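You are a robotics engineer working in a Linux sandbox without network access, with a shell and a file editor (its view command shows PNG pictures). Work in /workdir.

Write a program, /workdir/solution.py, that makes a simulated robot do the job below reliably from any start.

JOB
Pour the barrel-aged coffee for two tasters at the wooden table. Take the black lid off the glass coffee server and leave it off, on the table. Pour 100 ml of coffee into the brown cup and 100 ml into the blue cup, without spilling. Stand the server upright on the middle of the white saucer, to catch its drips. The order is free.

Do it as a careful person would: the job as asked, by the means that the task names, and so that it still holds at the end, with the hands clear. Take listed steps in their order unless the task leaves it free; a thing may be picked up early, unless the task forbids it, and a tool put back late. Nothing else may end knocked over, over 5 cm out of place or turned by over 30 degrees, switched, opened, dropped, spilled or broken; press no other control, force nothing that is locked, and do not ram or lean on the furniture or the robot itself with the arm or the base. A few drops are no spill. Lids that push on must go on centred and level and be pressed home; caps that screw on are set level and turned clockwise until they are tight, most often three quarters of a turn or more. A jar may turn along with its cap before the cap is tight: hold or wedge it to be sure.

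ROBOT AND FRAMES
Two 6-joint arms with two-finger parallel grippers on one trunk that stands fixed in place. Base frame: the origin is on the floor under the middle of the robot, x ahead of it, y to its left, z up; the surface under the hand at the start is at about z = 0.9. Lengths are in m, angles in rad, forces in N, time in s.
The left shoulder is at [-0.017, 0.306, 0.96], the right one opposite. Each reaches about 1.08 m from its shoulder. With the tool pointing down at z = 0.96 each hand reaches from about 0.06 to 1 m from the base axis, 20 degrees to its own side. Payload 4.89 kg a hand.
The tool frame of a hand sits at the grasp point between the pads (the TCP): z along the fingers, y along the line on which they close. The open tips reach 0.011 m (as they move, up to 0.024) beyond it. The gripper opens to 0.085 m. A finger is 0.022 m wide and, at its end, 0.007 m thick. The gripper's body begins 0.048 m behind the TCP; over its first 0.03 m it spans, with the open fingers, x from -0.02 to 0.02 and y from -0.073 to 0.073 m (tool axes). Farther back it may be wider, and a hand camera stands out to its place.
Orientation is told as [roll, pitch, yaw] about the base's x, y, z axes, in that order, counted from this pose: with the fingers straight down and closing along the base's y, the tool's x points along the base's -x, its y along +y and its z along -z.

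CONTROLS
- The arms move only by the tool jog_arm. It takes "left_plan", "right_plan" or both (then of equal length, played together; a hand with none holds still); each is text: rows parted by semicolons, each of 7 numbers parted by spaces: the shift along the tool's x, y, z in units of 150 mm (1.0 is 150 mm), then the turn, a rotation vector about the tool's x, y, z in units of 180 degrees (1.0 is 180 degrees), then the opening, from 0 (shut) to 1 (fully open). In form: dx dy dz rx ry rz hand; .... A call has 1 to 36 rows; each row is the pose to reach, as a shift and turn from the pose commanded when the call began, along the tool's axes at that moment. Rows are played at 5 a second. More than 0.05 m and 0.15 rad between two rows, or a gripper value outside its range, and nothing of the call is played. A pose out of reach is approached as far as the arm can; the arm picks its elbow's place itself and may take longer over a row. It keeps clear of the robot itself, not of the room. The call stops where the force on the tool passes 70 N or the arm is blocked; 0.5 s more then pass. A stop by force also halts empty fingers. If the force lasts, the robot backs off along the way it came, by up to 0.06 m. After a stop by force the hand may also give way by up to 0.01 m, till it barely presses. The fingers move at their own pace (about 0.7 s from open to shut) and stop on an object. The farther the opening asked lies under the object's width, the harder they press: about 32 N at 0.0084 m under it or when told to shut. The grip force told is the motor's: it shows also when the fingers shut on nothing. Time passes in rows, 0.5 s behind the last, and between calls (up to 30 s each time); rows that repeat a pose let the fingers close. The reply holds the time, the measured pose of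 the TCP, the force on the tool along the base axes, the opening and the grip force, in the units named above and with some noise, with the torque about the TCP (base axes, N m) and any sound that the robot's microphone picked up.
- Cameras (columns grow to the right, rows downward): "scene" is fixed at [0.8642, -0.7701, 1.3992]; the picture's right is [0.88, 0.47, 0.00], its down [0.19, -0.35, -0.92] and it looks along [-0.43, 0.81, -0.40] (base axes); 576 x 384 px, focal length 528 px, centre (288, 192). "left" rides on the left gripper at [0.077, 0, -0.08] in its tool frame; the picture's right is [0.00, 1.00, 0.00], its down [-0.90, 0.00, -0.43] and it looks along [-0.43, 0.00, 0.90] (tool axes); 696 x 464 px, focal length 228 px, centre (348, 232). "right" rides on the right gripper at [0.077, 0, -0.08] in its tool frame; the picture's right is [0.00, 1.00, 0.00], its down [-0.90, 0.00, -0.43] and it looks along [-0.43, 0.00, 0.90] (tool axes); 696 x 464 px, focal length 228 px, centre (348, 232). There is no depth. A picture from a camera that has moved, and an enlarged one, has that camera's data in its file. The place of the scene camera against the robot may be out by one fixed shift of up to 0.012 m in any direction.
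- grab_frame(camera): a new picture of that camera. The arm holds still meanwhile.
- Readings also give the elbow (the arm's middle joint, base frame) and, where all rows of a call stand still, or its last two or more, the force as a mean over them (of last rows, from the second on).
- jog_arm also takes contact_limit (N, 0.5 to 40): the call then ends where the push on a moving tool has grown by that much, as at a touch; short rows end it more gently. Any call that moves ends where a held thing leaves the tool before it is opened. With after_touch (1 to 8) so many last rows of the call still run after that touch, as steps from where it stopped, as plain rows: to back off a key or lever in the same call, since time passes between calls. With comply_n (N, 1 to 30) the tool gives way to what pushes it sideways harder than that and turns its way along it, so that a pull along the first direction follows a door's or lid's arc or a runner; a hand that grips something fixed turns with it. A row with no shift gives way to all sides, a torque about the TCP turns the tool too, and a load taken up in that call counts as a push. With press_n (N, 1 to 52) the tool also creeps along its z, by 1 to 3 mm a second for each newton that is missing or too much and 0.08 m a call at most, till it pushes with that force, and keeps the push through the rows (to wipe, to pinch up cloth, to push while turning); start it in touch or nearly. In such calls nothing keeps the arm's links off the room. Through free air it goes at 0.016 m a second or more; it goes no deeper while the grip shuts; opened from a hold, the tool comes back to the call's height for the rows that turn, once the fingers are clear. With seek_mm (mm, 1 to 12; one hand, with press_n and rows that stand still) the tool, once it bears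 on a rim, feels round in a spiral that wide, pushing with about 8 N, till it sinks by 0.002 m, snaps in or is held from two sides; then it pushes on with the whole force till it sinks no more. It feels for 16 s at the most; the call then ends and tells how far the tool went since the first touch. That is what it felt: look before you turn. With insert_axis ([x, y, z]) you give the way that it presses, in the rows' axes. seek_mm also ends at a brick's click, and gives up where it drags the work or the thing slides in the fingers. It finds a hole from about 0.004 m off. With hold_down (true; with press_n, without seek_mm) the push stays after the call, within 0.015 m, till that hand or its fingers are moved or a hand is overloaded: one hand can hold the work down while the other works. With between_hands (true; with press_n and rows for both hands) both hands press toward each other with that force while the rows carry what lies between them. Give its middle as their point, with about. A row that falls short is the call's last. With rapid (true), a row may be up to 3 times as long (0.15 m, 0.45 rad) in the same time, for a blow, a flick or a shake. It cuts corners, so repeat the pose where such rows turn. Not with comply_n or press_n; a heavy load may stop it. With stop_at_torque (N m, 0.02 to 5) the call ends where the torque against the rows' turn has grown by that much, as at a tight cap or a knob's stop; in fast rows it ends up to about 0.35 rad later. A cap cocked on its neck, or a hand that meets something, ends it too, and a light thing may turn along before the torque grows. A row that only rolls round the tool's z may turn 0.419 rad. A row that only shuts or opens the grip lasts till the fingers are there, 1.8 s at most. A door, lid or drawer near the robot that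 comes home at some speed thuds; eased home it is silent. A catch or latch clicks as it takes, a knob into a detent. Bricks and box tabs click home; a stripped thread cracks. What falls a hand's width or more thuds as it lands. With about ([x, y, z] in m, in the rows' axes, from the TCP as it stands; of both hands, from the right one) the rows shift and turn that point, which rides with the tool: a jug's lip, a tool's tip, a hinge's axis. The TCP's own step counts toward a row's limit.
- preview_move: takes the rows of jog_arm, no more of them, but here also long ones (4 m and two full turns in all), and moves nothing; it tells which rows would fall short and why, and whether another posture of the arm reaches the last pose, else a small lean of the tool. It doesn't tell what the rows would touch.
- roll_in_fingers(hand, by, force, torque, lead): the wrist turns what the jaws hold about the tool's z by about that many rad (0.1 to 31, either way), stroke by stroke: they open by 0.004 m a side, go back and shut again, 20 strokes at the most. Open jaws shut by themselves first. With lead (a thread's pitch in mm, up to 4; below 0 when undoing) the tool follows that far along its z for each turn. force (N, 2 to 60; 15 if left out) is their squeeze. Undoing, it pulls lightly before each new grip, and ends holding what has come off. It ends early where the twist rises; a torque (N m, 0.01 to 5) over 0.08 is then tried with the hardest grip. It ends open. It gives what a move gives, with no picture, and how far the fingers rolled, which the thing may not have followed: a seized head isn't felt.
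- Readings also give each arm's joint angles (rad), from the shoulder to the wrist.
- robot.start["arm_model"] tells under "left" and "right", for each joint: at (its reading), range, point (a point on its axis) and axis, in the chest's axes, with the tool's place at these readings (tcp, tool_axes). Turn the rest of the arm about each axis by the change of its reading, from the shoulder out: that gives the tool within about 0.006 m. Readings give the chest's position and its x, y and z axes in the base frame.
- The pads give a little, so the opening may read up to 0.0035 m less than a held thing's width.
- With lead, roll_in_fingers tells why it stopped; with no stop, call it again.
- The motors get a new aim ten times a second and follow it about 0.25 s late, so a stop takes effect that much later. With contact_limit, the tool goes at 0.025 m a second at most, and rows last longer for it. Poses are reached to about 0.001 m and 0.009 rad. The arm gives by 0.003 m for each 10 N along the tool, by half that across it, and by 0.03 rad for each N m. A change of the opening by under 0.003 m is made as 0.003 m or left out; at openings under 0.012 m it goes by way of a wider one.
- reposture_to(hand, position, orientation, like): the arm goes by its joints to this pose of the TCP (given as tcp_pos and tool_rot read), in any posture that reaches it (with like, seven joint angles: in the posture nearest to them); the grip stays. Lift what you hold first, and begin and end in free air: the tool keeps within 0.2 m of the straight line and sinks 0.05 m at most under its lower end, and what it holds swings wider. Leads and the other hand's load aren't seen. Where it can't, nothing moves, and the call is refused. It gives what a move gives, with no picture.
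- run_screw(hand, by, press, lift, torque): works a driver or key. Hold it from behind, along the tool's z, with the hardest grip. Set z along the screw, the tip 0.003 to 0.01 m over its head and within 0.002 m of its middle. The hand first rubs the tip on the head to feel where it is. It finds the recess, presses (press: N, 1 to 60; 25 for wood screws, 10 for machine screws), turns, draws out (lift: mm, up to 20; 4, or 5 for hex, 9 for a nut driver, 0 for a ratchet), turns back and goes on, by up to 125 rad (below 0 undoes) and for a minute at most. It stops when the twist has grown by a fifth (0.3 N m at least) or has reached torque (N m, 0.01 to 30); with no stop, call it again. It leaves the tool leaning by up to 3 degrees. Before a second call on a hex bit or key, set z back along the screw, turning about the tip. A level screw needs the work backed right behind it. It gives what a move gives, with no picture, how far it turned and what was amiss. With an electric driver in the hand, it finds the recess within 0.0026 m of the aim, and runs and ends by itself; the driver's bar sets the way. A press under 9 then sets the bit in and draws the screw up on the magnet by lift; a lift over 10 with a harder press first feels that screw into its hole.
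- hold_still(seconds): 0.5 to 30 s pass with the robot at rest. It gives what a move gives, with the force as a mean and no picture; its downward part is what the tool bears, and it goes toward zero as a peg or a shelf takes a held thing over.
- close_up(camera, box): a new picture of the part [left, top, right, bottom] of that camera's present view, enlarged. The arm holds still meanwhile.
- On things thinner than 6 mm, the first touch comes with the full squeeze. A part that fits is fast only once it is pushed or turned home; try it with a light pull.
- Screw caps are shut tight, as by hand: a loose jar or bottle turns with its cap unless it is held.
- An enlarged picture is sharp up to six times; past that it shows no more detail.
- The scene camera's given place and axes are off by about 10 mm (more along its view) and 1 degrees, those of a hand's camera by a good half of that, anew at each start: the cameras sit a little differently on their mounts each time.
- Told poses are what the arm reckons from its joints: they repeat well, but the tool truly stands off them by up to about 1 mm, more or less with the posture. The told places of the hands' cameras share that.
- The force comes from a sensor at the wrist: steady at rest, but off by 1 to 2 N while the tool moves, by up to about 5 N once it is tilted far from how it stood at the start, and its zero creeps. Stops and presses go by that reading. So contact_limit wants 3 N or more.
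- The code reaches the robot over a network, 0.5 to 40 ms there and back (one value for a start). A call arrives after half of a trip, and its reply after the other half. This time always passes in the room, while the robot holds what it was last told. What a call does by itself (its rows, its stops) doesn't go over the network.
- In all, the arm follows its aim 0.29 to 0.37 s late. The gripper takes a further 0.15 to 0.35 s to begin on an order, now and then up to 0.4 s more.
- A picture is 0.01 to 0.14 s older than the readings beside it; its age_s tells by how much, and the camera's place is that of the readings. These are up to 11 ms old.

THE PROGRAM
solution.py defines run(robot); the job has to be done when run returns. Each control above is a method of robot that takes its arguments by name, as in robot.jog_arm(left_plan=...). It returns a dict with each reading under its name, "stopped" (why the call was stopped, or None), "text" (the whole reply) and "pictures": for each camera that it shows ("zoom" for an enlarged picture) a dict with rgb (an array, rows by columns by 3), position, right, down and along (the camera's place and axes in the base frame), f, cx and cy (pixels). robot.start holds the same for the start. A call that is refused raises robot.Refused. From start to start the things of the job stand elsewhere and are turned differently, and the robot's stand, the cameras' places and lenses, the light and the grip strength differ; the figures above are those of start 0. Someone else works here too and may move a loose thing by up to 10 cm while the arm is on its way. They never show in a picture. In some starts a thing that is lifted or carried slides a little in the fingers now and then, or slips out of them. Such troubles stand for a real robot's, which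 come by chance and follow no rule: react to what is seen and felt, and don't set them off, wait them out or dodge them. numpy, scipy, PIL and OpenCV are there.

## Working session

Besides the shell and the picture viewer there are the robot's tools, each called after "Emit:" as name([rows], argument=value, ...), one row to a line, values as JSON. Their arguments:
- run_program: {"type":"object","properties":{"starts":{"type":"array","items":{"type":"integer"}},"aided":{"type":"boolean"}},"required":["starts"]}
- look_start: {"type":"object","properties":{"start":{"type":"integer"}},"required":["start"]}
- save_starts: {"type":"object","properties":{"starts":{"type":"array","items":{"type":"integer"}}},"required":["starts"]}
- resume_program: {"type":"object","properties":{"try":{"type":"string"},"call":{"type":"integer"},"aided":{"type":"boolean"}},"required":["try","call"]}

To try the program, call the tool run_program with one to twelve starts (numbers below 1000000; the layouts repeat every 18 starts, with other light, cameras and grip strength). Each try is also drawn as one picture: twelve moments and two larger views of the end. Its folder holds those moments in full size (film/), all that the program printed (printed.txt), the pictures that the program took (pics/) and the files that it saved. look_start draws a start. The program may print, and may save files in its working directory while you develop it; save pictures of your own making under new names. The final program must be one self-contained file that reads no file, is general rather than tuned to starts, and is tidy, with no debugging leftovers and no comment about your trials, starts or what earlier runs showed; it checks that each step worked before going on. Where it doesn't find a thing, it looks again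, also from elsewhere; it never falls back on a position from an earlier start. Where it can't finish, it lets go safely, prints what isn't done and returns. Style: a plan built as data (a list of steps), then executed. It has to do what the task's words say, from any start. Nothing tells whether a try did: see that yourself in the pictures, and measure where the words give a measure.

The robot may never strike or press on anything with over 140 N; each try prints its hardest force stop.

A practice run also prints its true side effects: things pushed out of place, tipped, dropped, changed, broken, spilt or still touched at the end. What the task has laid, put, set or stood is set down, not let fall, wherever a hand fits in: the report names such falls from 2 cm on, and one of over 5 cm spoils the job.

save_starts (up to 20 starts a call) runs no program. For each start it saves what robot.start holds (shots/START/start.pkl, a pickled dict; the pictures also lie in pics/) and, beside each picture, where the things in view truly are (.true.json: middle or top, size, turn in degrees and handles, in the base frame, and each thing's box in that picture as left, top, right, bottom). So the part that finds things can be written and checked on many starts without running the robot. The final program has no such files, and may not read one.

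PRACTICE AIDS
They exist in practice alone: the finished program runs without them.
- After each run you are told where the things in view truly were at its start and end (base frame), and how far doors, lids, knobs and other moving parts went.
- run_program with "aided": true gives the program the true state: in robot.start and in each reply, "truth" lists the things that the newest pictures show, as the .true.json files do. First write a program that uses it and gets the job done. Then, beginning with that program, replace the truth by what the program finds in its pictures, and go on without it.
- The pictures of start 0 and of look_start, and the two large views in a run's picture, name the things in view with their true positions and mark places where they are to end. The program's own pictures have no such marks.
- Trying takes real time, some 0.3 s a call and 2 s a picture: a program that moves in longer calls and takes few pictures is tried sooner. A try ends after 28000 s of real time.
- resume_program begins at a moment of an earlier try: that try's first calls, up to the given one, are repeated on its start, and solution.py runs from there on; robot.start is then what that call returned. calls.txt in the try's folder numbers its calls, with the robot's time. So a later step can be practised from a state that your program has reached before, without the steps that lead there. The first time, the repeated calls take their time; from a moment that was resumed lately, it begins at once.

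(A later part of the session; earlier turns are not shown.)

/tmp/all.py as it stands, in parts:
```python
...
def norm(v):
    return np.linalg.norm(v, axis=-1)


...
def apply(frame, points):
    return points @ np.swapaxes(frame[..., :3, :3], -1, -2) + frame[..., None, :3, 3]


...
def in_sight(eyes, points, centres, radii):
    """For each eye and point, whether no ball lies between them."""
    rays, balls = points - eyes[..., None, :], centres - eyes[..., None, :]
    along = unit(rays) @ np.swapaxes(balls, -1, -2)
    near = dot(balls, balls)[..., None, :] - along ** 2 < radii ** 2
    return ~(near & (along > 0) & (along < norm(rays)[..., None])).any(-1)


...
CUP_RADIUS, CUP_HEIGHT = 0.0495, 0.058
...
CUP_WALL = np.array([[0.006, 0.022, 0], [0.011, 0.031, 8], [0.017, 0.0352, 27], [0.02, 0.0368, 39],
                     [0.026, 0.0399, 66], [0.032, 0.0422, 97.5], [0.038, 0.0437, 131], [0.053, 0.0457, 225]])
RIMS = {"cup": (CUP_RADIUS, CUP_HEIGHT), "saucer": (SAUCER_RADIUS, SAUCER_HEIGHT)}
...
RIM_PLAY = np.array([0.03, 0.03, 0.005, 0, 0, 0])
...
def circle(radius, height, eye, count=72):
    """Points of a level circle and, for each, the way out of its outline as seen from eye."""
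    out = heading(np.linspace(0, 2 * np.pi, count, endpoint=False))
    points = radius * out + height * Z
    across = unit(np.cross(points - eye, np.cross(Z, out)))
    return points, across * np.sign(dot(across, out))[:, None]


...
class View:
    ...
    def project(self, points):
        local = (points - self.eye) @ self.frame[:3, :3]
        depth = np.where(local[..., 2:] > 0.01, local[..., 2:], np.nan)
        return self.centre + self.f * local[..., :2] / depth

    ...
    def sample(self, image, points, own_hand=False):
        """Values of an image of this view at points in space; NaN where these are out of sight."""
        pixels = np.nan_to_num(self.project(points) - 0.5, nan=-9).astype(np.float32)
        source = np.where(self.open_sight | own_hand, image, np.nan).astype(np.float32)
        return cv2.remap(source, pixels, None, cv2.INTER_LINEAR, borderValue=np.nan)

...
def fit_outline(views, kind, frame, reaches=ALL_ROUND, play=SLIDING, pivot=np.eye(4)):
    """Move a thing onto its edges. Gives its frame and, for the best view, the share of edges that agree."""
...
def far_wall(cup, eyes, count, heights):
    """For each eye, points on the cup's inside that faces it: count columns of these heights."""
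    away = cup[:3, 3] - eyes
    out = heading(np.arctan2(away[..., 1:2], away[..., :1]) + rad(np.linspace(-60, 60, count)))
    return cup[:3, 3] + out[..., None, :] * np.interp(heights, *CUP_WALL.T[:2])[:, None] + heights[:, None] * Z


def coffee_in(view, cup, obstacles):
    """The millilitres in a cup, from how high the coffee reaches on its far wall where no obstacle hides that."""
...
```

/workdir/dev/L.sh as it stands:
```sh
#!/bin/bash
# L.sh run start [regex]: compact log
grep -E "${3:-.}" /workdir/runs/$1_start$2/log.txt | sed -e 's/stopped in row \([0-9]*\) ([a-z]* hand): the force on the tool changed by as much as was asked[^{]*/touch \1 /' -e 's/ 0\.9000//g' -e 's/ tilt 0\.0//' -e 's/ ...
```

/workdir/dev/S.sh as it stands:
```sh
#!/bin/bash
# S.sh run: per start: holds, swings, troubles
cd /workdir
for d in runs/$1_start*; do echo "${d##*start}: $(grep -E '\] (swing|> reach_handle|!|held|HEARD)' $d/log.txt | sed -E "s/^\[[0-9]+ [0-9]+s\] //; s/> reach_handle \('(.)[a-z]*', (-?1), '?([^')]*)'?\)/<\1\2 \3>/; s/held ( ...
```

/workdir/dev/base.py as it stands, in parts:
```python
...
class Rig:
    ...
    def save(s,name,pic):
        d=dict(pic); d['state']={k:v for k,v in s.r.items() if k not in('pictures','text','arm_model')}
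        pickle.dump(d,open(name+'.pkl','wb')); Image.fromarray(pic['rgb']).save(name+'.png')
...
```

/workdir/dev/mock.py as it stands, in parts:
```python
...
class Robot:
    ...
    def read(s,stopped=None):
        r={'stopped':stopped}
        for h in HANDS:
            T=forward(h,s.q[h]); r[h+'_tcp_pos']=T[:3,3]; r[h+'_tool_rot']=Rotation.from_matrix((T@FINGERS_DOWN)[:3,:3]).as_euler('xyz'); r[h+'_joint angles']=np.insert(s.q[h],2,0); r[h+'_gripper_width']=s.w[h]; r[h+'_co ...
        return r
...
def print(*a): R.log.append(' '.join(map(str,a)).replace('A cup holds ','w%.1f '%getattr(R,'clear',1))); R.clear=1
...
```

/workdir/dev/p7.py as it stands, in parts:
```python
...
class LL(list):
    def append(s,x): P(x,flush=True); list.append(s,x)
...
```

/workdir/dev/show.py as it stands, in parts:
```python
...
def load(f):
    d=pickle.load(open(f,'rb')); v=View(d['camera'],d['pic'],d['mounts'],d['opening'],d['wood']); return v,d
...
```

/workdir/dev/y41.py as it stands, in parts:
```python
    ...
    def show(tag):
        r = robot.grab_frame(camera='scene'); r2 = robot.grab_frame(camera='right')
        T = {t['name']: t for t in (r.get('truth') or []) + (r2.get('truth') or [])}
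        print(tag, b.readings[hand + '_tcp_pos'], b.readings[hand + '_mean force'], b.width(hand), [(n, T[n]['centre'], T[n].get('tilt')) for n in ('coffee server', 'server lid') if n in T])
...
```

Emit:
run_program(starts=[1025,161,179,147,165,158,162,154], aided=true)

```text
start 1025: the program ran to its end; ended at 521 s after 321 calls; force stops 0; side effects: none; picture: runs/064_start1025/film.png
truly, at the start (base frame, m): coffee server middle [0.442, -0.155, 0.96], turned -13.0 degrees; coffee cup middle [0.279, 0.354, 0.929], turned -116.0 degrees; coffee cup middle [0.567, 0.155, 0.929], turned -154.0 degrees; saucer middle [0.965, 0.057, 0.91], turned -44.0 degrees; server lid middle [0.453, -0.158, 1.017], turned -13.0 degrees; coffee bag middle [0.508, 0.367, 0.992], turned 71.0 degrees; teaspoon middle [0.83, 0.23, 0.907], turned 174.0 degrees; kitchen scale middle [0.84, -0.23, 0.909], turned 90.0 degrees
truly, at the end (base frame, m): coffee server middle [0.96, 0.047, 0.971], turned 61.0 degrees; coffee cup middle [0.279, 0.354, 0.929], turned -116.0 degrees; coffee cup middle [0.567, 0.155, 0.929], turned -154.0 degrees; saucer middle [0.965, 0.057, 0.91], turned -44.0 degrees; server lid middle [0.378, -0.301, 0.911], turned -13.0 degrees; coffee bag middle [0.508, 0.367, 0.992], turned 71.0 degrees
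truly, parts that move: kitchen scale tare button slides from 0 (shut) to 2 (open) mm: -0 at the start, -0 to -0 on the way, -0 at the end
A cup holds 98 ml.
A cup holds 101 ml.
Done.

start 161: the program ran to its end; ended at 440 s after 258 calls; force stops 0; side effects: none; picture: runs/064_start161/film.png
truly, at the start (base frame, m): coffee server middle [0.442, -0.155, 0.96], turned -13.0 degrees; coffee cup middle [0.279, 0.354, 0.929], turned -116.0 degrees; coffee cup middle [0.567, 0.155, 0.929], turned -154.0 degrees; saucer middle [0.965, 0.057, 0.91], turned -44.0 degrees; server lid middle [0.453, -0.158, 1.017], turned -13.0 degrees; coffee bag middle [0.508, 0.367, 0.992], turned 71.0 degrees
truly, at the end (base frame, m): coffee server middle [0.957, 0.066, 0.971], turned -51.0 degrees; coffee cup middle [0.279, 0.354, 0.929], turned -116.0 degrees; coffee cup middle [0.567, 0.155, 0.929], turned -154.0 degrees; saucer middle [0.965, 0.057, 0.91], turned -43.0 degrees; coffee bag middle [0.508, 0.367, 0.992], turned 71.0 degrees
truly, parts that move: kitchen scale tare button slides from 0 (shut) to 2 (open) mm: -0 at the start, -0 to -0 on the way, -0 at the end
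A cup holds 99 ml.
A cup holds 99 ml.
Done.

start 179: the program ran to its end; ended at 495 s after 298 calls; force stops 0; side effects: none; picture: runs/064_start179/film.png
truly, at the start (base frame, m): coffee server middle [0.442, -0.155, 0.96], turned -13.0 degrees; coffee cup middle [0.279, 0.354, 0.929], turned -116.0 degrees; coffee cup middle [0.567, 0.155, 0.929], turned -154.0 degrees; saucer middle [0.965, 0.057, 0.91], turned -44.0 degrees; server lid middle [0.453, -0.158, 1.017], turned -13.0 degrees; coffee bag middle [0.508, 0.367, 0.992], turned 71.0 degrees; teaspoon middle [0.83, 0.23, 0.907], turned 174.0 degrees; kitchen scale middle [0.84, -0.23, 0.909], turned 90.0 degrees
truly, at the end (base frame, m): coffee server middle [0.955, 0.07, 0.971], turned -28.0 degrees; coffee cup middle [0.279, 0.354, 0.929], turned -116.0 degrees; coffee cup middle [0.567, 0.155, 0.929], turned -154.0 degrees; saucer middle [0.964, 0.062, 0.91], turned -37.0 degrees; coffee bag middle [0.508, 0.367, 0.992], turned 71.0 degrees; server lid middle [0.377, -0.302, 0.911], turned -13.0 degrees
truly, parts that move: kitchen scale tare button slides from 0 (shut) to 2 (open) mm: -0 at the start, -0 to -0 on the way, -0 at the end
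A cup holds 100 ml.
A cup holds 98 ml.
Could not stand the server on the middle of the saucer: the server is not where it was.
Done.

start 147: the program ran to its end; ended at 443 s after 269 calls; force stops 0; side effects: none; picture: runs/064_start147/film.png
truly, at the start (base frame, m): coffee server middle [0.634, 0.107, 0.96], turned -161.0 degrees; coffee cup middle [0.288, 0.05, 0.929], turned 121.0 degrees; coffee cup middle [0.345, 0.322, 0.929], turned 101.0 degrees; saucer middle [0.942, 0.055, 0.91], turned 58.0 degrees; coffee bag middle [0.508, 0.381, 0.992], turned 71.0 degrees; server lid middle [0.624, 0.103, 1.017], turned -161.0 degrees; teaspoon middle [0.83, 0.23, 0.907], turned 174.0 degrees; kitchen scale middle [0.84, -0.23, 0.909], turned 90.0 degrees
truly, at the end (base frame, m): coffee server middle [0.943, 0.043, 0.971], turned 101.0 degrees; coffee cup middle [0.288, 0.05, 0.929], turned 121.0 degrees; coffee cup middle [0.345, 0.322, 0.929], turned 101.0 degrees; saucer middle [0.942, 0.055, 0.91], turned 58.0 degrees; coffee bag middle [0.508, 0.381, 0.992], turned 71.0 degrees
truly, parts that move: kitchen scale tare button slides from 0 (shut) to 2 (open) mm: -0 at the start, -0 to -0 on the way, -0 at the end
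A cup holds 116 ml.
A cup holds 100 ml.
Done.

start 165: the program ran to its end; ended at 426 s after 262 calls; force stops 0; side effects: none; picture: runs/064_start165/film.png
truly, at the start (base frame, m): coffee server middle [0.634, 0.107, 0.96], turned -161.0 degrees; coffee cup middle [0.288, 0.05, 0.929], turned 121.0 degrees; coffee cup middle [0.345, 0.322, 0.929], turned 101.0 degrees; saucer middle [0.942, 0.055, 0.91], turned 58.0 degrees; coffee bag middle [0.508, 0.381, 0.992], turned 71.0 degrees; server lid middle [0.624, 0.103, 1.017], turned -161.0 degrees; teaspoon middle [0.83, 0.23, 0.907], turned 174.0 degrees
truly, at the end (base frame, m): coffee server middle [0.947, 0.045, 0.971], turned 102.0 degrees; coffee cup middle [0.288, 0.05, 0.929], turned 121.0 degrees; coffee cup middle [0.345, 0.322, 0.929], turned 101.0 degrees; saucer middle [0.943, 0.055, 0.91], turned 57.0 degrees; coffee bag middle [0.508, 0.381, 0.992], turned 71.0 degrees
truly, parts that move: kitchen scale tare button slides from 0 (shut) to 2 (open) mm: -0 at the start, -0 to -0 on the way, -0 at the end
A cup holds 99 ml.
A cup holds 100 ml.
Done.

start 158: the program ran to its end; ended at 464 s after 271 calls; force stops 0; side effects: none; picture: runs/064_start158/film.png
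truly, at the start (base frame, m): coffee server middle [0.87, 0.207, 0.96], turned 117.0 degrees; coffee cup middle [0.977, -0.024, 0.929], turned -43.0 degrees; coffee cup middle [0.754, 0.029, 0.929], turned -171.0 degrees; saucer middle [0.282, -0.075, 0.91], turned -90.0 degrees; teaspoon middle [0.57, -0.23, 0.907], turned -6.0 degrees; kitchen scale tare button middle [0.474, 0.175, 0.919], slid to -0.0 (shut 0.0, open 0.002); kitchen scale middle [0.56, 0.23, 0.909], turned -90.0 degrees
truly, at the end (base frame, m): coffee server middle [0.286, -0.084, 0.97], turned 103.0 degrees; coffee cup middle [0.977, -0.024, 0.929], turned -43.0 degrees; coffee cup middle [0.754, 0.029, 0.929], turned -171.0 degrees; saucer middle [0.282, -0.075, 0.91], turned -90.0 degrees; kitchen scale tare button middle [0.474, 0.175, 0.919], slid to -0.0 (shut 0.0, open 0.002); kitchen scale middle [0.56, 0.23, 0.909], turned -90.0 degrees
truly, parts that move: kitchen scale tare button slides from 0 (shut) to 2 (open) mm: -0 at the start, -0 to -0 on the way, -0 at the end
A cup holds 98 ml.
A cup holds 101 ml.
Done.

start 162: the program ran to its end; ended at 673 s after 397 calls; force stops 0; side effects: none; picture: runs/064_start162/film.png
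truly, at the start (base frame, m): coffee server middle [0.525, -0.283, 0.96], turned 171.0 degrees; coffee cup middle [0.336, -0.238, 0.929], turned 143.0 degrees; coffee cup middle [0.36, 0.107, 0.929], turned -69.0 degrees; saucer middle [0.718, 0.096, 0.91], turned -116.0 degrees; coffee bag middle [0.508, 0.242, 0.992], turned 71.0 degrees; server lid middle [0.514, -0.282, 1.017], turned 171.0 degrees
truly, at the end (base frame, m): coffee server middle [0.709, 0.102, 0.971], turned -30.0 degrees; coffee cup middle [0.336, -0.238, 0.929], turned 143.0 degrees; coffee cup middle [0.36, 0.107, 0.929], turned -69.0 degrees; saucer middle [0.718, 0.096, 0.91], turned -116.0 degrees; coffee bag middle [0.508, 0.242, 0.992], turned 71.0 degrees
truly, parts that move: kitchen scale tare button slides from 0 (shut) to 2 (open) mm: -0 at the start, -0 to -0 on the way, -0 at the end
A cup holds 103 ml.
A cup holds 101 ml.
Could not stand the server on the middle of the saucer: the server does not sit well in the hand.
Done.

start 154: the program ran to its end; ended at 423 s after 259 calls; force stops 0; side effects: none; picture: runs/064_start154/film.png
truly, at the start (base frame, m): coffee server middle [0.409, -0.12, 0.96], turned 131.0 degrees; coffee cup middle [0.404, 0.229, 0.929], turned -19.0 degrees; coffee cup middle [0.424, 0.067, 0.929], turned -178.0 degrees; saucer middle [0.941, 0.073, 0.91], turned -58.0 degrees; coffee bag middle [0.549, 0.381, 0.992], turned 71.0 degrees; server lid middle [0.402, -0.112, 1.017], turned 131.0 degrees; teaspoon middle [0.83, 0.28, 0.907], turned 174.0 degrees
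truly, at the end (base frame, m): coffee server middle [0.947, 0.066, 0.971], turned 124.0 degrees; coffee cup middle [0.404, 0.229, 0.929], turned -19.0 degrees; coffee cup middle [0.424, 0.067, 0.929], turned -178.0 degrees; saucer middle [0.941, 0.074, 0.91], turned -59.0 degrees; coffee bag middle [0.549, 0.381, 0.992], turned 71.0 degrees
truly, parts that move: kitchen scale tare button slides from 0 (shut) to 2 (open) mm: -0 at the start, -0 to -0 on the way, -0 at the end
A cup holds 100 ml.
A cup holds 98 ml.
Done.
```

```bash
cd /workdir && W=600 dev/S.sh 064; grep -h PREVIEW runs/064*/log.txt | cut -c1-200; W=200 dev/L.sh 064 147 '\] ml|> carry|> watch|swing|held' | head -50; W=200 dev/L.sh 064 162 '\] ml' | head -30
```

```text
1025: HEARD pop <l-1 +1/p23/s12> l0.49 T1 s1.6; l0.48 T1 s1.7; <l1 -1/p16/s0> l0.40 T1 s1.2; l0.41 T1 s1.2; l0.42 T1 s0.6; l0.43 T0 s2.1; l0.43 T0 s2.2; l0.39 T0 s1.4; <l-1 +1/p16/s6> l0.43 T0 s5.2; l0.37 T0 s5.2; 
147: HEARD pop <r1 +1/p23/s0> r0.38 T1 s1.3; r0.36 T1 s1.3; <r-1 +1/p8/s6> r0.36 T0 s6.7; r0.37 T0 s5.6; r0.36 T1 s5.3; r0.41 T0 s5.8; r0.44 T0 s6.1; r0.46 T0 s6.6; 
154: HEARD pop <r1 -1/p16/s6> r0.40 T0 s5.9; r0.42 T0 s7.9; <r-1 +1/p8/s6> r0.39 T1 s1.1; r0.38 T1 s2.6; r0.39 T0 s4.6; r0.44 T0 s5.1; r0.44 T0 s5.1; r0.42 T1 s7.5; 
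158: HEARD pop <l-1 +1/p23/s6> l0.37 T1 s2.8; l0.41 T1 s7.3; <r-1 +1/p16/s6> r0.38 T0 s5.0; r0.39 T1 s5.0; r0.41 T0 s5.4; r0.42 T0 s5.5; r0.42 T2 s8.4; r0.48 T4 s10.6; 
161: HEARD pop <l1 +1/p23/s12> l0.48 T0 s1.5; l0.37 T4 s4.5; l0.37 T3 s4.2; l0.38 T3 s4.3; <r-1 -1/p8/s6> r0.33 T0 s6.2; r0.36 T1 s6.3; r0.37 T0 s6.3; r0.36 T0 s6.0; 
162: HEARD pop <l-1 -1/p16/s6> l0.26 T1 s1.9; l0.32 T1 s5.1; <r-1 -1/p16/s6> r0.39 T0 s5.8; r0.43 T1 s6.1; r0.43 T1 s6.4; r0.43 T0 s5.8; <l1 +1/p16/s6> l0.34 T0 s7.7; l0.29 T1 s8.5; l0.33 T3 s13.1; l0.32 T3 s13.1; l0.40 T5 s14.2; <r-1 -1/p16/s6> r0.43 T0 s5.4; r0.43 T0 s6.4; 
165: HEARD pop <r1 +1/p23/s6> r0.31 T2 s5.2; r0.26 T2 s6.1; <r-1 +1/p8/s6> r0.30 T1 s3.7; r0.27 T3 s4.5; r0.30 T3 s4.2; r0.30 T3 s4.8; r0.29 T4 s6.6; r0.31 T4 s10.2; 
179: HEARD pop <l1 +1/p23/s12> l0.50 T0 s1.2; l0.37 T0 s2.0; l0.42 T2 s3.8; l0.49 T2 s3.2; <r-1 -1/p8/s6> r0.34 T0 s5.0; r0.30 T1 s1.4; r0.31 T3 s2.9; r0.34 T5 s5.9; 
[135 235s] PREVIEW left hand would fall short: row 19, 20, 21 (row 19: the arm would meet the robot's body; short by 0.028 m and 0.105 rad; no clear posture reaches the last pose from here; it does wi
[136 235s] PREVIEW left hand would fall short: row 19, 20, 21 (row 19: the arm would meet the robot's body; short by 0.032 m and 0.105 rad; no clear posture reaches the last pose from here; it does wi
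[139 243s] PREVIEW left hand would fall short: row 13, 14, 15, 16, 17, 18 (row 13: the arm would meet the robot's body; short by 0.012 m and 0.087 rad; no clear posture reaches the last pose from here
[140 243s] PREVIEW left hand would fall short: row 15, 16, 17, 18 (row 15: the arm would meet the robot's body; short by 0.004 m and 0.052 rad; no clear posture reaches the last pose from here; it doe
[233 376s] PREVIEW left hand would fall short: row 4 (row 4: the arm would meet the robot's body; short by 0.004 m and 0.017 rad; another posture of the arm reaches the last pose) [('left', array([ 1.
[84 156s] held right 1 0.6248 0.1123 0.9243 az 17.6 tilt 1.1 share 0.38 moved [ 2.3 2.4 -0.4] [ 1.1 -0.3 -0.6] T(0.6245 0.1070 0.9230 az 21 tilt 1)
[84 156s] swing 1.3 lean [ 1.1 -0.3] total [ 1.9 0. -0.1 -0. -0. -0.6]
[86 159s] > carry 0.6200 0.2700 0.9900 az 0.0
[89 162s] held right 1 0.6207 0.2704 0.9894 az -0.3 tilt 0.9 share 0.36 moved [-0.1 -0.8 -0.4] [-1. -0.6 -0.3] T(0.6187 0.2664 0.9880 az 3 tilt 1)
[89 162s] swing 1.3 lean [ 0.1 -0.9] total [ 0.9 0.2 0.3 0. -0. -0.9]
[130 224s] held right 1 0.6196 0.2797 0.9253 az -5.1 tilt 0.3 share 0.36 moved [1. 7.9 0.4] [ 0.3 0. -6.7] T(0.6187 0.2748 0.9240 az -4 tilt 0)
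[130 224s] swing 6.7 lean [0.3 0. ] total [ 0.7 -1.3 0.4 -0. -0. -6.7]
[132 227s] > carry 0.3923 0.2809 0.9910 az -50.0
[134 235s] > watch cup 0.3460 0.3360 az 0.0
[144 246s] held right 1 0.3897 0.2824 0.9913 az -48.7 tilt 1.7 share 0.37 moved [-2.5 -0.9 0.1] [-0.1 1.5 1.3] T(0.3884 0.2784 0.9900 az -48 tilt 0)
[144 246s] swing 5.6 lean [0.2 1.5] total [ 0.2 -0.4 -1.5 -0. -0. -5.4]
[145 246s] ml 0.0 tilt 0.17 [0] w 0.0104 off [array([-2., -2., 1.])]
[148 252s] ml 0.0 tilt 41.79 [42] w 0.0104 off [array([-4., -1., 0.])]
[151 255s] ml 0.0 tilt 45.45 [45] w 0.0104 off [array([-4., -1., 0.])]
[154 259s] ml 0.0 tilt 49.00 [49] w 0.0104 off [array([-3., -1., -0.])]
[157 262s] ml 0.0 tilt 52.52 [52] w 0.0104 off [array([-4., -1., -0.])]
[160 265s] ml 0.0 tilt 55.95 [56] w 0.0104 off [array([-3., -1., -1.])]
[163 269s] ml 0.0 tilt 59.48 [59] w 0.0104 off [array([-4., -1., -0.])]
[166 272s] ml 0.0 tilt 63.10 [63] w 0.0104 off [array([-3., -1., -1.])]
[169 276s] ml 0.0 tilt 66.38 [66] w 0.0104 off [array([-3., -0., -1.])]
[172 279s] ml 6.2 tilt 69.99 [70] w 0.0104 off [array([-4., -1., -1.])]
[174 284s] ml 9.9 tilt 69.99 [70] w 0.0104 off [array([-4., -1., -1.])]
[177 287s] ml 39.0 tilt 73.28 [73] w 0.0104 off [array([-4., -1., -0.])]
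[179 292s] ml 41.2 tilt 73.28 [73] w 0.0104 off [array([-4., -1., -0.])]
[182 296s] ml 83.3 tilt 76.79 [76] w 0.0104 off [array([-4., -0., -1.])]
[184 301s] ml 73.3 tilt 76.79 [76] w 0.0104 off [array([-4., -0., -1.])]
[187 304s] ml 100.8 tilt 78.80 [78] w 0.0104 off [array([-4., -0., -1.])]
[189 309s] ml 66.5 tilt 78.80 [78] w 0.0104 off [array([-4., -0., -1.])]
[192 312s] ml 122.1 tilt 81.26 [81] w 0.0104 off [array([-4., -1., -1.])]
[194 317s] ml 116.5 tilt 81.26 [81] w 0.0104 off [array([-4., -1., -1.])]
[197 323s] held right 1 0.3895 0.2826 0.9930 az -49.9 tilt 0.4 share 0.36 moved [-0.1 0.7 0.2] [ 0.3 -0.8 0.1] T(0.3877 0.2787 0.9910 az -50 tilt 1)
[197 323s] swing 5.3 lean [0.5 0.7] total [-1.1 0.1 -0.1 -0. 0. -5.2]
[197 323s] > carry 0.3299 0.0079 0.9910 az -50.0
[201 331s] > watch cup 0.2836 0.0630 az 0.0
[205 336s] held right 1 0.3318 0.0081 0.9916 az -50.5 tilt 0.7 share 0.41 moved [ 1. -0.1 -0.4] [-0. -0.6 -0.5] T(0.3287 0.0047 0.9900 az -50 tilt 0)
[205 336s] swing 5.8 lean [0.5 0.1] total [-0.9 -0.7 0.2 -0. 0. -5.8]
[206 336s] ml 0.0 tilt 0.34 [0] w 0.0104 off [array([-2., -3., -1.])]
[209 345s] ml 0.0 tilt 78.05 [78] w 0.0104 off [array([-2., -2., -0.])]
[212 348s] ml 1.1 tilt 81.85 [81] w 0.0104 off [array([-3., -2., -0.])]
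[215 351s] ml 29.0 tilt 85.09 [85] w 0.0104 off [array([-3., -2., -0.])]
[217 356s] ml 29.0 tilt 85.09 [84] w 0.0104 off [array([-3., -2., -0.])]
[220 360s] ml 63.7 tilt 88.73 [88] w 0.0104 off [array([-3., -2., -0.])]
[222 365s] ml 57.9 tilt 88.73 [88] w 0.0104 off [array([-3., -2., -0.])]
[225 368s] ml 87.0 tilt 92.14 [91] w 0.0104 off [array([-2., -2., 0.])]
[227 373s] ml 80.2 tilt 92.14 [91] w 0.0104 off [array([-2., -2., 0.])]
[230 376s] ml 100.8 tilt 94.53 [94] w 0.0104 off [array([-3., -2., -0.])]
[232 382s] ml 93.8 tilt 94.53 [94] w 0.0104 off [array([-3., -2., -0.])]
[235 384s] ml 107.5 tilt 95.39 [95] w 0.0104 off [array([-2., -2., -0.])]
[237 389s] ml 99.7 tilt 95.39 [95] w 0.0104 off [array([-2., -2., -0.])]
[240 396s] held right 1 0.3285 0.0071 0.9912 az -50.1 tilt 0.4 share 0.44 moved [ 0.1 -0.3 1. ] [-0.1 0.2 -0.3] T(0.3256 0.0045 0.9890 az -49 tilt 0)
[143 256s] ml 0.0 tilt 0.12 [1] w 0.0108 off [array([-1., -1., -2.])]
[146 262s] ml 0.0 tilt 41.76 [42] w 0.0108 off [array([-3., -1., -2.])]
[149 266s] ml 0.0 tilt 45.44 [45] w 0.0108 off [array([-3., -1., -1.])]
[152 269s] ml 0.0 tilt 48.73 [49] w 0.0108 off [array([-2., -0., -1.])]
[155 272s] ml 0.0 tilt 52.20 [52] w 0.0108 off [array([-3., -1., -1.])]
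[158 276s] ml 0.0 tilt 56.03 [56] w 0.0108 off [array([-3., -1., -1.])]
[161 279s] ml 0.0 tilt 59.61 [59] w 0.0108 off [array([-3., -1., -1.])]
[164 282s] ml 0.0 tilt 62.88 [63] w 0.0108 off [array([-2., -1., -1.])]
[167 286s] ml 28.6 tilt 66.61 [66] w 0.0108 off [array([-3., -1., -1.])]
[169 291s] ml 35.0 tilt 66.61 [66] w 0.0108 off [array([-3., -1., -1.])]
[172 294s] ml 74.4 tilt 69.79 [69] w 0.0108 off [array([-2., -1., -0.])]
[174 299s] ml 68.6 tilt 69.79 [69] w 0.0108 off [array([-2., -1., -0.])]
[177 302s] ml 97.0 tilt 72.12 [72] w 0.0108 off [array([-3., -1., -0.])]
[179 308s] ml 91.7 tilt 72.12 [71] w 0.0108 off [array([-2., -1., -0.])]
[182 310s] ml 104.2 tilt 72.61 [72] w 0.0108 off [array([-2., -1., -0.])]
[184 315s] ml 97.5 tilt 72.61 [72] w 0.0108 off [array([-2., -1., -0.])]
[187 318s] ml 97.5 tilt 72.61 [72] w 0.0108 off [array([-2., -1., -0.])]
[190 320s] ml 109.2 tilt 73.31 [73] w 0.0108 off [array([-3., -1., -1.])]
[192 325s] ml 102.5 tilt 73.31 [73] w 0.0108 off [array([-3., -1., -1.])]
[248 414s] ml 0.0 tilt 0.22 [1] w 0.0108 off [array([-0., -0., -3.])]
[251 423s] ml 0.0 tilt 69.85 [70] w 0.0103 off [array([-1., 1., -1.])]
[254 426s] ml 3.0 tilt 73.68 [73] w 0.0103 off [array([-1., 2., -1.])]
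[256 431s] ml 6.1 tilt 73.68 [73] w 0.0103 off [array([-1., 2., -1.])]
[259 435s] ml 34.2 tilt 76.96 [77] w 0.0103 off [array([-1., 1., -1.])]
[261 440s] ml 39.0 tilt 76.96 [76] w 0.0103 off [array([-1., 1., -1.])]
[264 443s] ml 80.2 tilt 80.71 [80] w 0.0103 off [array([-0., 1., -1.])]
[266 448s] ml 72.8 tilt 80.71 [80] w 0.0103 off [array([-0., 1., -1.])]
[269 451s] ml 97.5 tilt 82.89 [82] w 0.0103 off [array([-1., 1., -1.])]
[271 456s] ml 92.2 tilt 82.89 [82] w 0.0103 off [array([-1., 1., -1.])]
[274 459s] ml 101.4 tilt 83.38 [83] w 0.0103 off [array([-1., 2., -1.])]
```

```bash
cd /workdir && W=230 dev/L.sh 064 179 | tail -42
```

```text
[174 294s] stands right 1 0.4631 -0.1308 az 100.6 share 0.50 moved [1.4 0.3 0. ] [ 0. 0. -1.7] T(0.4592 -0.1311 az 101 tilt 0)
[177 298s] grip right 0.021 -> 0.0216 [0.3755, -0.0714, 0.9902] [0.5, 1.3, 1.4]
[180 304s] grip right 0 -> 0.0108 [0.4321, -0.0596, 0.9826] [-0.4, 1.7, 1.0]
[181 306s] grip right 0.0145 -> 0.0152 [0.4321, -0.0596, 0.9826] [0.2, 1.5, 1.1]
[184 310s] grip right 0 -> 0.0104 [0.4437, -0.0564, 0.9806] [0.1, 1.2, 1.0]
[190 318s] held right 1 0.4691 -0.1320 0.9255 az 105.2 tilt 1.1 share 0.34 moved [-2.5 -6.4 1.3] [ 0.6 -0.5 4.9] T(0.4667 -0.1300 0.9230 az 104 tilt 0)
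[190 318s] swing 5.0 lean [ 0.6 -0.6] total [-3.5 -0.5 2. 0. -0. 4.9]
[192 321s] > carry 0.4936 0.1850 0.9910 az 150.0
[194 327s] > watch cup 0.5560 0.1490 az 0.0
[197 334s] fit cup 1 0.5555 0.1499 az 0.0 share 0.97 moved [-0.469 0.91 0. ] [0. 0. 0.] T(0.2733 0.3423 az 64 tilt 0) T(0.5553 0.1493 az 26 tilt 0)
[198 334s] held right 1 0.4879 0.1818 0.9932 az 145.9 tilt 1.5 share 0.30 moved [0.8 5.5 2. ] [ 0.2 -0.4 -4.4] T(0.4880 0.1837 0.9880 az 152 tilt 1)
[198 334s] swing 1.4 lean [ 0.9 -1. ] total [-3.5 -1.3 4.6 -0. -0. 0.6]
[199 334s] ml 0.0 tilt 0.35 [1] w 0.0104 off [array([-3., 1., -6.])]
[202 342s] ml 0.0 tilt 65.95 [65] w 0.0104 off [array([-5., -0., 1.])]
[205 345s] ml 0.0 tilt 69.21 [68] w 0.0104 off [array([-6., -1., 1.])]
[208 349s] ml 20.7 tilt 72.69 [72] w 0.0104 off [array([-6., -1., 1.])]
[210 354s] ml 25.1 tilt 72.69 [72] w 0.0104 off [array([-6., -1., 1.])]
[213 357s] ml 69.7 tilt 76.44 [75] w 0.0104 off [array([-6., -0., 1.])]
[215 362s] ml 63.3 tilt 76.44 [75] w 0.0104 off [array([-6., -0., 1.])]
[218 366s] ml 93.8 tilt 79.14 [78] w 0.0104 off [array([-5., -0., 1.])]
[220 371s] ml 87.5 tilt 79.14 [78] w 0.0104 off [array([-5., -0., 2.])]
[223 373s] ml 102.5 tilt 80.07 [79] w 0.0104 off [array([-5., -1., 2.])]
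[225 378s] ml 94.9 tilt 80.07 [79] w 0.0104 off [array([-5., -1., 2.])]
[228 381s] ml 105.3 tilt 80.37 [79] w 0.0104 off [array([-6., -0., 1.])]
[230 386s] ml 98.1 tilt 80.37 [79] w 0.0104 off [array([-6., -0., 1.])]
[233 392s] held right 1 0.4885 0.1814 0.9904 az 148.7 tilt 3.0 share 0.31 moved [-0.5 5.3 0.8] [ 1.8 1.2 -1.6] T(0.4895 0.1868 0.9830 az 158 tilt 3)
[233 392s] swing 2.9 lean [2.7 0.3] total [-2.4 -0.7 3.8 -0. -0. -0.9]
[233 392s] > carry 0.9672 0.0578 0.9500 az 130.0
[239 406s] > watch saucer 0.9672 0.0578 az 0.0
[242 410s] fit saucer 1 0.9645 0.0577 az 0.0 share 0.68 moved [-2.718 -0.05 0. ] [0. 0. 0.] T(0.9650 0.0570 az 136 tilt 0)
[243 410s] held right 1 0.9669 0.0578 0.9533 az 134.5 tilt 4.5 share 0.34 moved [-0.1 -1.8 -0.8] [2. 0.8 4.3] T(0.9690 0.0632 0.9450 az 143 tilt 5)
[243 410s] swing 5.9 lean [4.7 0.8] total [-1.5 0.8 2.1 -0. 0. 3.4]
[243 410s] > lower 0.9645 0.0577 0.9100 az 130.0 0.0
[247 415s] STOP touch 9 {'right': ([0.9113, 0.1136, 0.9924], [2.3, 0.1, 0.8], 0.0104)}
[247 415s] > let_go ('right', -1, None)
[248 417s] grip right 0.0145 -> 0.0144 [0.9114, 0.1135, 0.9924] [2.6, -0.6, 2.6]
[251 420s] grip right 0.021 -> 0.0208 [0.9008, 0.1071, 0.9928] [2.3, 0.8, 1.7]
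[254 425s] grip right 0.085 -> 0.0853 [0.8556, 0.0712, 0.9963] [2.1, 0.7, 1.7]
[255 425s] stands right 1 0.9673 0.0654 0.9142 az 152.4 tilt 2.3 share 0.78 moved [ 4.1 -7.1 4.2] [-2.2 -0.6 22.4] T(0.9650 0.0647 0.9080 az 152 tilt 2)
[298 495s] > identify
[298 495s] stands right 10 0.9687 0.0666 0.9126 az 152.4 tilt 2.2 share 0.85 moved [ 4.1 -9. 2.6] [-2.2 0. 22.4] T(0.9650 0.0647 0.9080 az 152 tilt 2)
[298 495s] stands right 10 0.9687 0.0666 0.9126 az 152.4 tilt 2.2 share 0.85 moved [2.6 4.5 2.6] [ -1.3 -2.7 152.4] T(0.9650 0.0647 0.9080 az 152 tilt 2)
```

```bash
cd /workdir && export OMP_NUM_THREADS=1 OPENBLAS_NUM_THREADS=1 && ls runs/064_start147/*level* | tr '\n' ' '; cat dev/lv.py | head -40
```

```text
runs/064_start147/v145_level.pkl runs/064_start147/v148_level.pkl runs/064_start147/v151_level.pkl runs/064_start147/v154_level.pkl runs/064_start147/v157_level.pkl runs/064_start147/v160_level.pkl runs/064_start147/v163_level.pkl runs/064_start147/v166_level.pkl runs/064_start147/v169_level.pkl runs/064_start147/v172_level.pkl runs/064_start147/v174_level.pkl runs/064_start147/v177_level.pkl runs/064_start147/v179_level.pkl runs/064_start147/v182_level.pkl runs/064_start147/v184_level.pkl runs/064_start147/v187_level.pkl runs/064_start147/v189_level.pkl runs/064_start147/v192_level.pkl runs/064_start147/v194_level.pkl runs/064_start147/v206_level.pkl runs/064_start147/v209_level.pkl runs/064_start147/v212_level.pkl runs/064_start147/v215_level.pkl runs/064_start147/v217_level.pkl runs/064_start147/v220_level.pkl runs/064_start147/v222_level.pkl runs/064_start147/v225_level.pkl runs/064_start147/v227_level.pkl runs/064_start147/v230_level.pkl runs/064_start147/v232_level.pkl runs/064_start147/v235_level.pkl runs/064_start147/v237_level.pkl exec(open('dev/show.py').read().split("if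 __name__")[0])
o=[]
for f in sys.argv[1:]:
    v,d=load(f)
    try: o.append('%s:%.1f'%(f[-13:-10],coffee_in(v,d['cup'])))
    except Trouble as e: o.append('%s:X'%f[-13:-10])
print(' '.join(o))
```

```bash
cd /workdir && export OMP_NUM_THREADS=1 OPENBLAS_NUM_THREADS=1 && cat dev/show.py | head -30; cat > dev/lv2.py <<'EOF'
exec(open('dev/show.py').read().split("if __name__")[0])
from PIL import Image, ImageDraw
tiles=[]
for f in sys.argv[1:]:
    view,d=load(f); cup=d['cup']; obstacles=d['obs']
    cup,share=fit_outline([view],"cup",cup,(0.006,0.002,0.001),RIM_PLAY)
    heights=np.arange(CUP_WALL[-1,0],CUP_WALL[0,0],-0.0001); wall=far_wall(cup,view.eye,61,heights)
    shade=view.sample(view.rgb[...,1],wall); white=np.nan_to_num(shade[:,:30].mean(1),nan=1).clip(min=1)
    clear=in_sight(view.eye,wall[:,:300:60],*obstacles).all(1); lit=white>max(0.3*view.wood_colour[1],0.6*np.percentile(white,75))
    try: v=coffee_in(view,d['cup'],obstacles)
    except Trouble: v=-1
    im=Image.fromarray(view.rgb.astype(np.uint8)); dr=ImageDraw.Draw(im)
    for p in view.project(apply(cup,circle(*RIMS['cup'],view.eye,36)[0])): dr.ellipse([*(p-1),*(p+1)],fill='red')
    for k,p in enumerate(view.project(wall[:,0])): dr.ellipse([*(p-1),*(p+1)],fill='lime' if clear[k] and lit[k] else 'blue')
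    dr.text((5,5),'%s %.1f share %.2f'%(f[-13:-10],v,share),fill='white')
    print(f[-13:-10],'%.1f'%v,'share %.2f'%share,cup[:3,3].round(4),'clear',clear.sum(),'lit',lit.sum(),'eye',(view.eye-cup[:3,3]).round(2))
    un=Image.fromarray(np.clip(np.nan_to_num(shade/white[:,None]).T*200,0,255).astype(np.uint8)).resize((122,im.height))
    t=Image.new('RGB',(im.width+122,im.height)); t.paste(im,(0,0)); t.paste(un,(im.width,0)); tiles.append(t)
W,H=tiles[0].size; n=len(tiles); o=Image.new('RGB',(2*W,H*((n+1)//2)))
for k,t in enumerate(tiles): o.paste(t,(k%2*W,k//2*H))
o.save('dev/o.png')
EOF
python3 dev/lv2.py runs/064_start147/v{184,187,189,194}_level.pkl
```

```text
import sys,pickle,glob
src=''.join(open(f).read() for f in sorted(glob.glob('src/[abcde]_*.py'))); exec(src)
from PIL import Image, ImageDraw
np.set_printoptions(precision=2,suppress=True,linewidth=200)
def load(f):
    d=pickle.load(open(f,'rb')); v=View(d['camera'],d['pic'],d['mounts'],d['opening'],d['wood']); return v,d
def draw(v,kind,frames,S=2,crop=None):
    im=Image.fromarray((255*(v.rgb/255)**0.75).astype(np.uint8)).resize((696*S,464*S),Image.BICUBIC); D=ImageDraw.Draw(im)
    for fr,col in zip(frames,['cyan','magenta','yellow']):
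        own,_=outline(kind,apply(np.linalg.inv(fr),v.eye[None])[0]); U=v.project(apply(fr,own))*S
        for u in U:
            if np.isfinite(u).all(): D.ellipse([u[0]-1,u[1]-1,u[0]+1,u[1]+1],fill=col)
    if crop:
        c=np.nanmedian(U,0); w=max(np.nanpercentile(np.abs(U-c),97)*1.3,100); im=im.crop([c[0]-w*1.2,c[1]-w*0.8,c[0]+w*1.2,c[1]+w*0.8])
    return im
def sheet(ims,cols=2,w=780):
    h=w*2//3; M=Image.new('RGB',(w*cols,h*((len(ims)+cols-1)//cols)))
    for j,im in enumerate(ims): M.paste(im.resize((w,h),Image.LANCZOS),((j%cols)*w,(j//cols)*h))
    M.save('dev/o.png')
if __name__=='__main__':
    ims=[]
    for f in sys.argv[1:]:
        v,d=load(f); im=draw(v,d['kind'],[d['before'],d['after']],3,True) if 'after' in d else Image.fromarray(v.rgb.astype(np.uint8)); ims.append(im)
    sheet(ims,2 if len(ims)<5 else 3,780 if len(ims)<5 else 560)
184 73.3 share 0.71 [0.34 0.34 0.9 ] clear 41 lit 47 eye [-0.15 -0.12  0.57]
187 100.8 share 0.72 [0.34 0.34 0.9 ] clear 39 lit 47 eye [-0.15 -0.12  0.57]
189 66.5 share 0.72 [0.34 0.34 0.9 ] clear 39 lit 47 eye [-0.15 -0.12  0.57]
194 116.5 share 0.71 [0.34 0.34 0.9 ] clear 37 lit 46 eye [-0.15 -0.12  0.57]
```

View /workdir/dev/o.png

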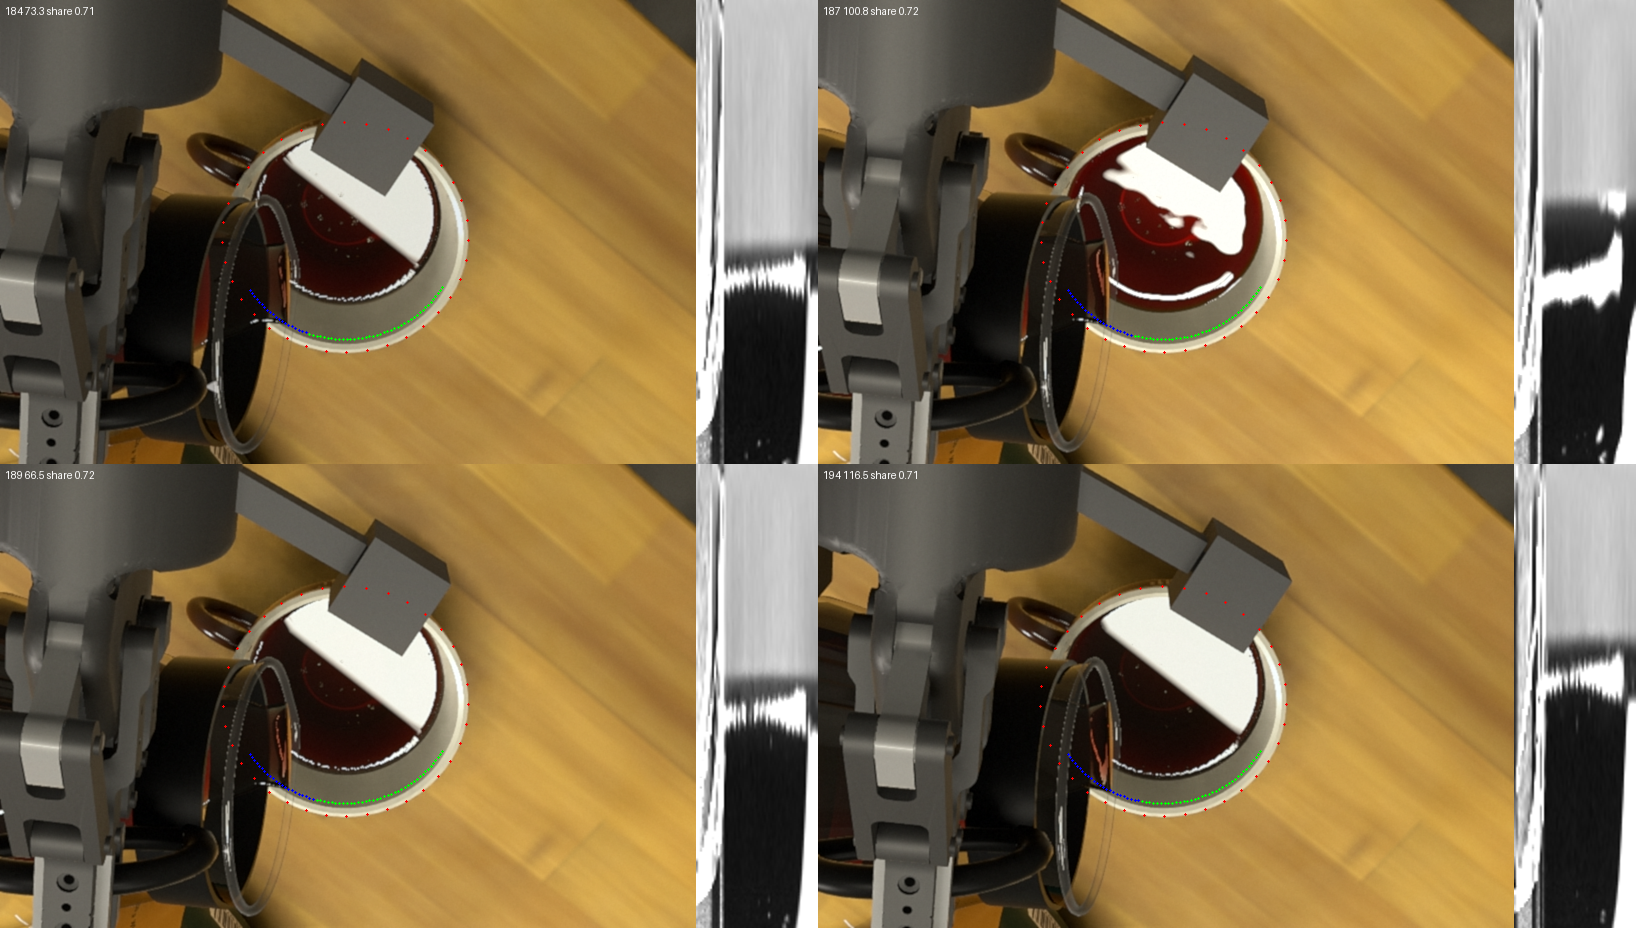

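```bash
cd /workdir && export OMP_NUM_THREADS=1 OPENBLAS_NUM_THREADS=1 && ls runs/*/v*_level.pkl | cut -d/ -f2 | cut -d_ -f1 | uniq -c | tr '\n' ' '; df -h . | tail -1; cat > dev/lv3.py <<'EOF'
exec(open('dev/show.py').read().split("if __name__")[0])
out={}
for f in sorted(glob.glob('runs/*/v*_level.pkl'))[int(sys.argv[1])::2]:
    try: view,d=load(f)
    except Exception as e: continue
    if 'obs' not in d: continue
    cup=d['cup']; obstacles=d['obs']
    try: cup,share=fit_outline([view],"cup",cup,(0.006,0.002,0.001),RIM_PLAY)
    except Exception: continue
    heights=np.arange(CUP_WALL[-1,0],CUP_WALL[0,0],-0.0001); wall=far_wall(cup,view.eye,61,heights)
    shade=view.sample(view.rgb[...,1],wall); white=np.nan_to_num(shade[:,:30].mean(1),nan=1).clip(min=1)
    clear=in_sight(view.eye,wall[:,:300:60],*obstacles).all(1); lit=white>max(0.3*view.wood_colour[1],0.6*np.percentile(white,75))
    usable=clear&lit&np.isfinite(shade).all(1)
    if share<0.25 or usable.sum()<10: continue
    rays=view.eye-wall; exits=wall+rays*((CUP_HEIGHT-heights)/rays[...,2])[...,None]; hidden=norm(exits[...,:2]-cup[:2,3])>CUP_RADIUS-0.004
    out[f]=dict(ratio=(shade/white[:,None])[usable].astype(np.float16),hidden=hidden[usable],white=white[usable],eye=view.eye-cup[:3,3])
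pickle.dump(out,open('dev/prof%s.pkl'%sys.argv[1],'wb')); print(len(out))
EOF
(python3 dev/lv3.py 0 & python3 dev/lv3.py 1; wait)
```

```text
     68 015     104 016     128 017     163 020      79 024     178 027     222 029      65 036     386 037     398 040     394 041     392 042     101 043     392 044     388 045     388 046     270 060     261 064 /dev/vda        252G   17G   65G  21% /
1293
1293
```

```bash
cd /workdir && export OMP_NUM_THREADS=1 OPENBLAS_NUM_THREADS=1 && cat > dev/lv4.py <<'EOF'
exec(open('dev/show.py').read().split("if __name__")[0])
D={**pickle.load(open('dev/prof0.pkl','rb')),**pickle.load(open('dev/prof1.pkl','rb'))}
heights=np.arange(CUP_WALL[-1,0],CUP_WALL[0,0],-0.0001)
def vol(i): return float(np.interp(heights[i],*CUP_WALL.T[::2]))
def prof(d): return np.ma.median(np.ma.array(d['ratio'].astype(float),mask=d['hidden']),0).filled(1)
def old(p):
    if p.min()>0.35: return 0.0
    dry=max(np.argmax(p<=0.35)-45,0); return vol(dry+np.argmax(p[dry:]<0.75*p[dry]))
if __name__=='__main__':
    import matplotlib; matplotlib.use('Agg'); import matplotlib.pyplot as plt
    fig,ax=plt.subplots(2,2,figsize=(15,9)); ax=ax.ravel()
    for f,d in sorted(D.items()):
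        p=prof(d); v=old(p)
        if v==0: ax[0].plot(heights*1000,p,lw=0.3)
        else:
            i=np.argmin(abs(heights-np.interp(v,CUP_WALL[:,2],CUP_WALL[:,0])))
            ax[1 if v<40 else 2 if v<85 else 3].plot((heights-heights[i])*1000,p,lw=0.3)
    for a in ax: a.set_ylim(0,1.6); a.grid()
    for a in ax[1:]: a.set_xlim(-10,20)
    plt.tight_layout(); plt.savefig('dev/o.png',dpi=90)
EOF
python3 dev/lv4.py 2>&1 | tail -3
```

```text
    import matplotlib; matplotlib.use('Agg'); import matplotlib.pyplot as plt
    ^^^^^^^^^^^^^^^^^
ModuleNotFoundError: No module named 'matplotlib'
```

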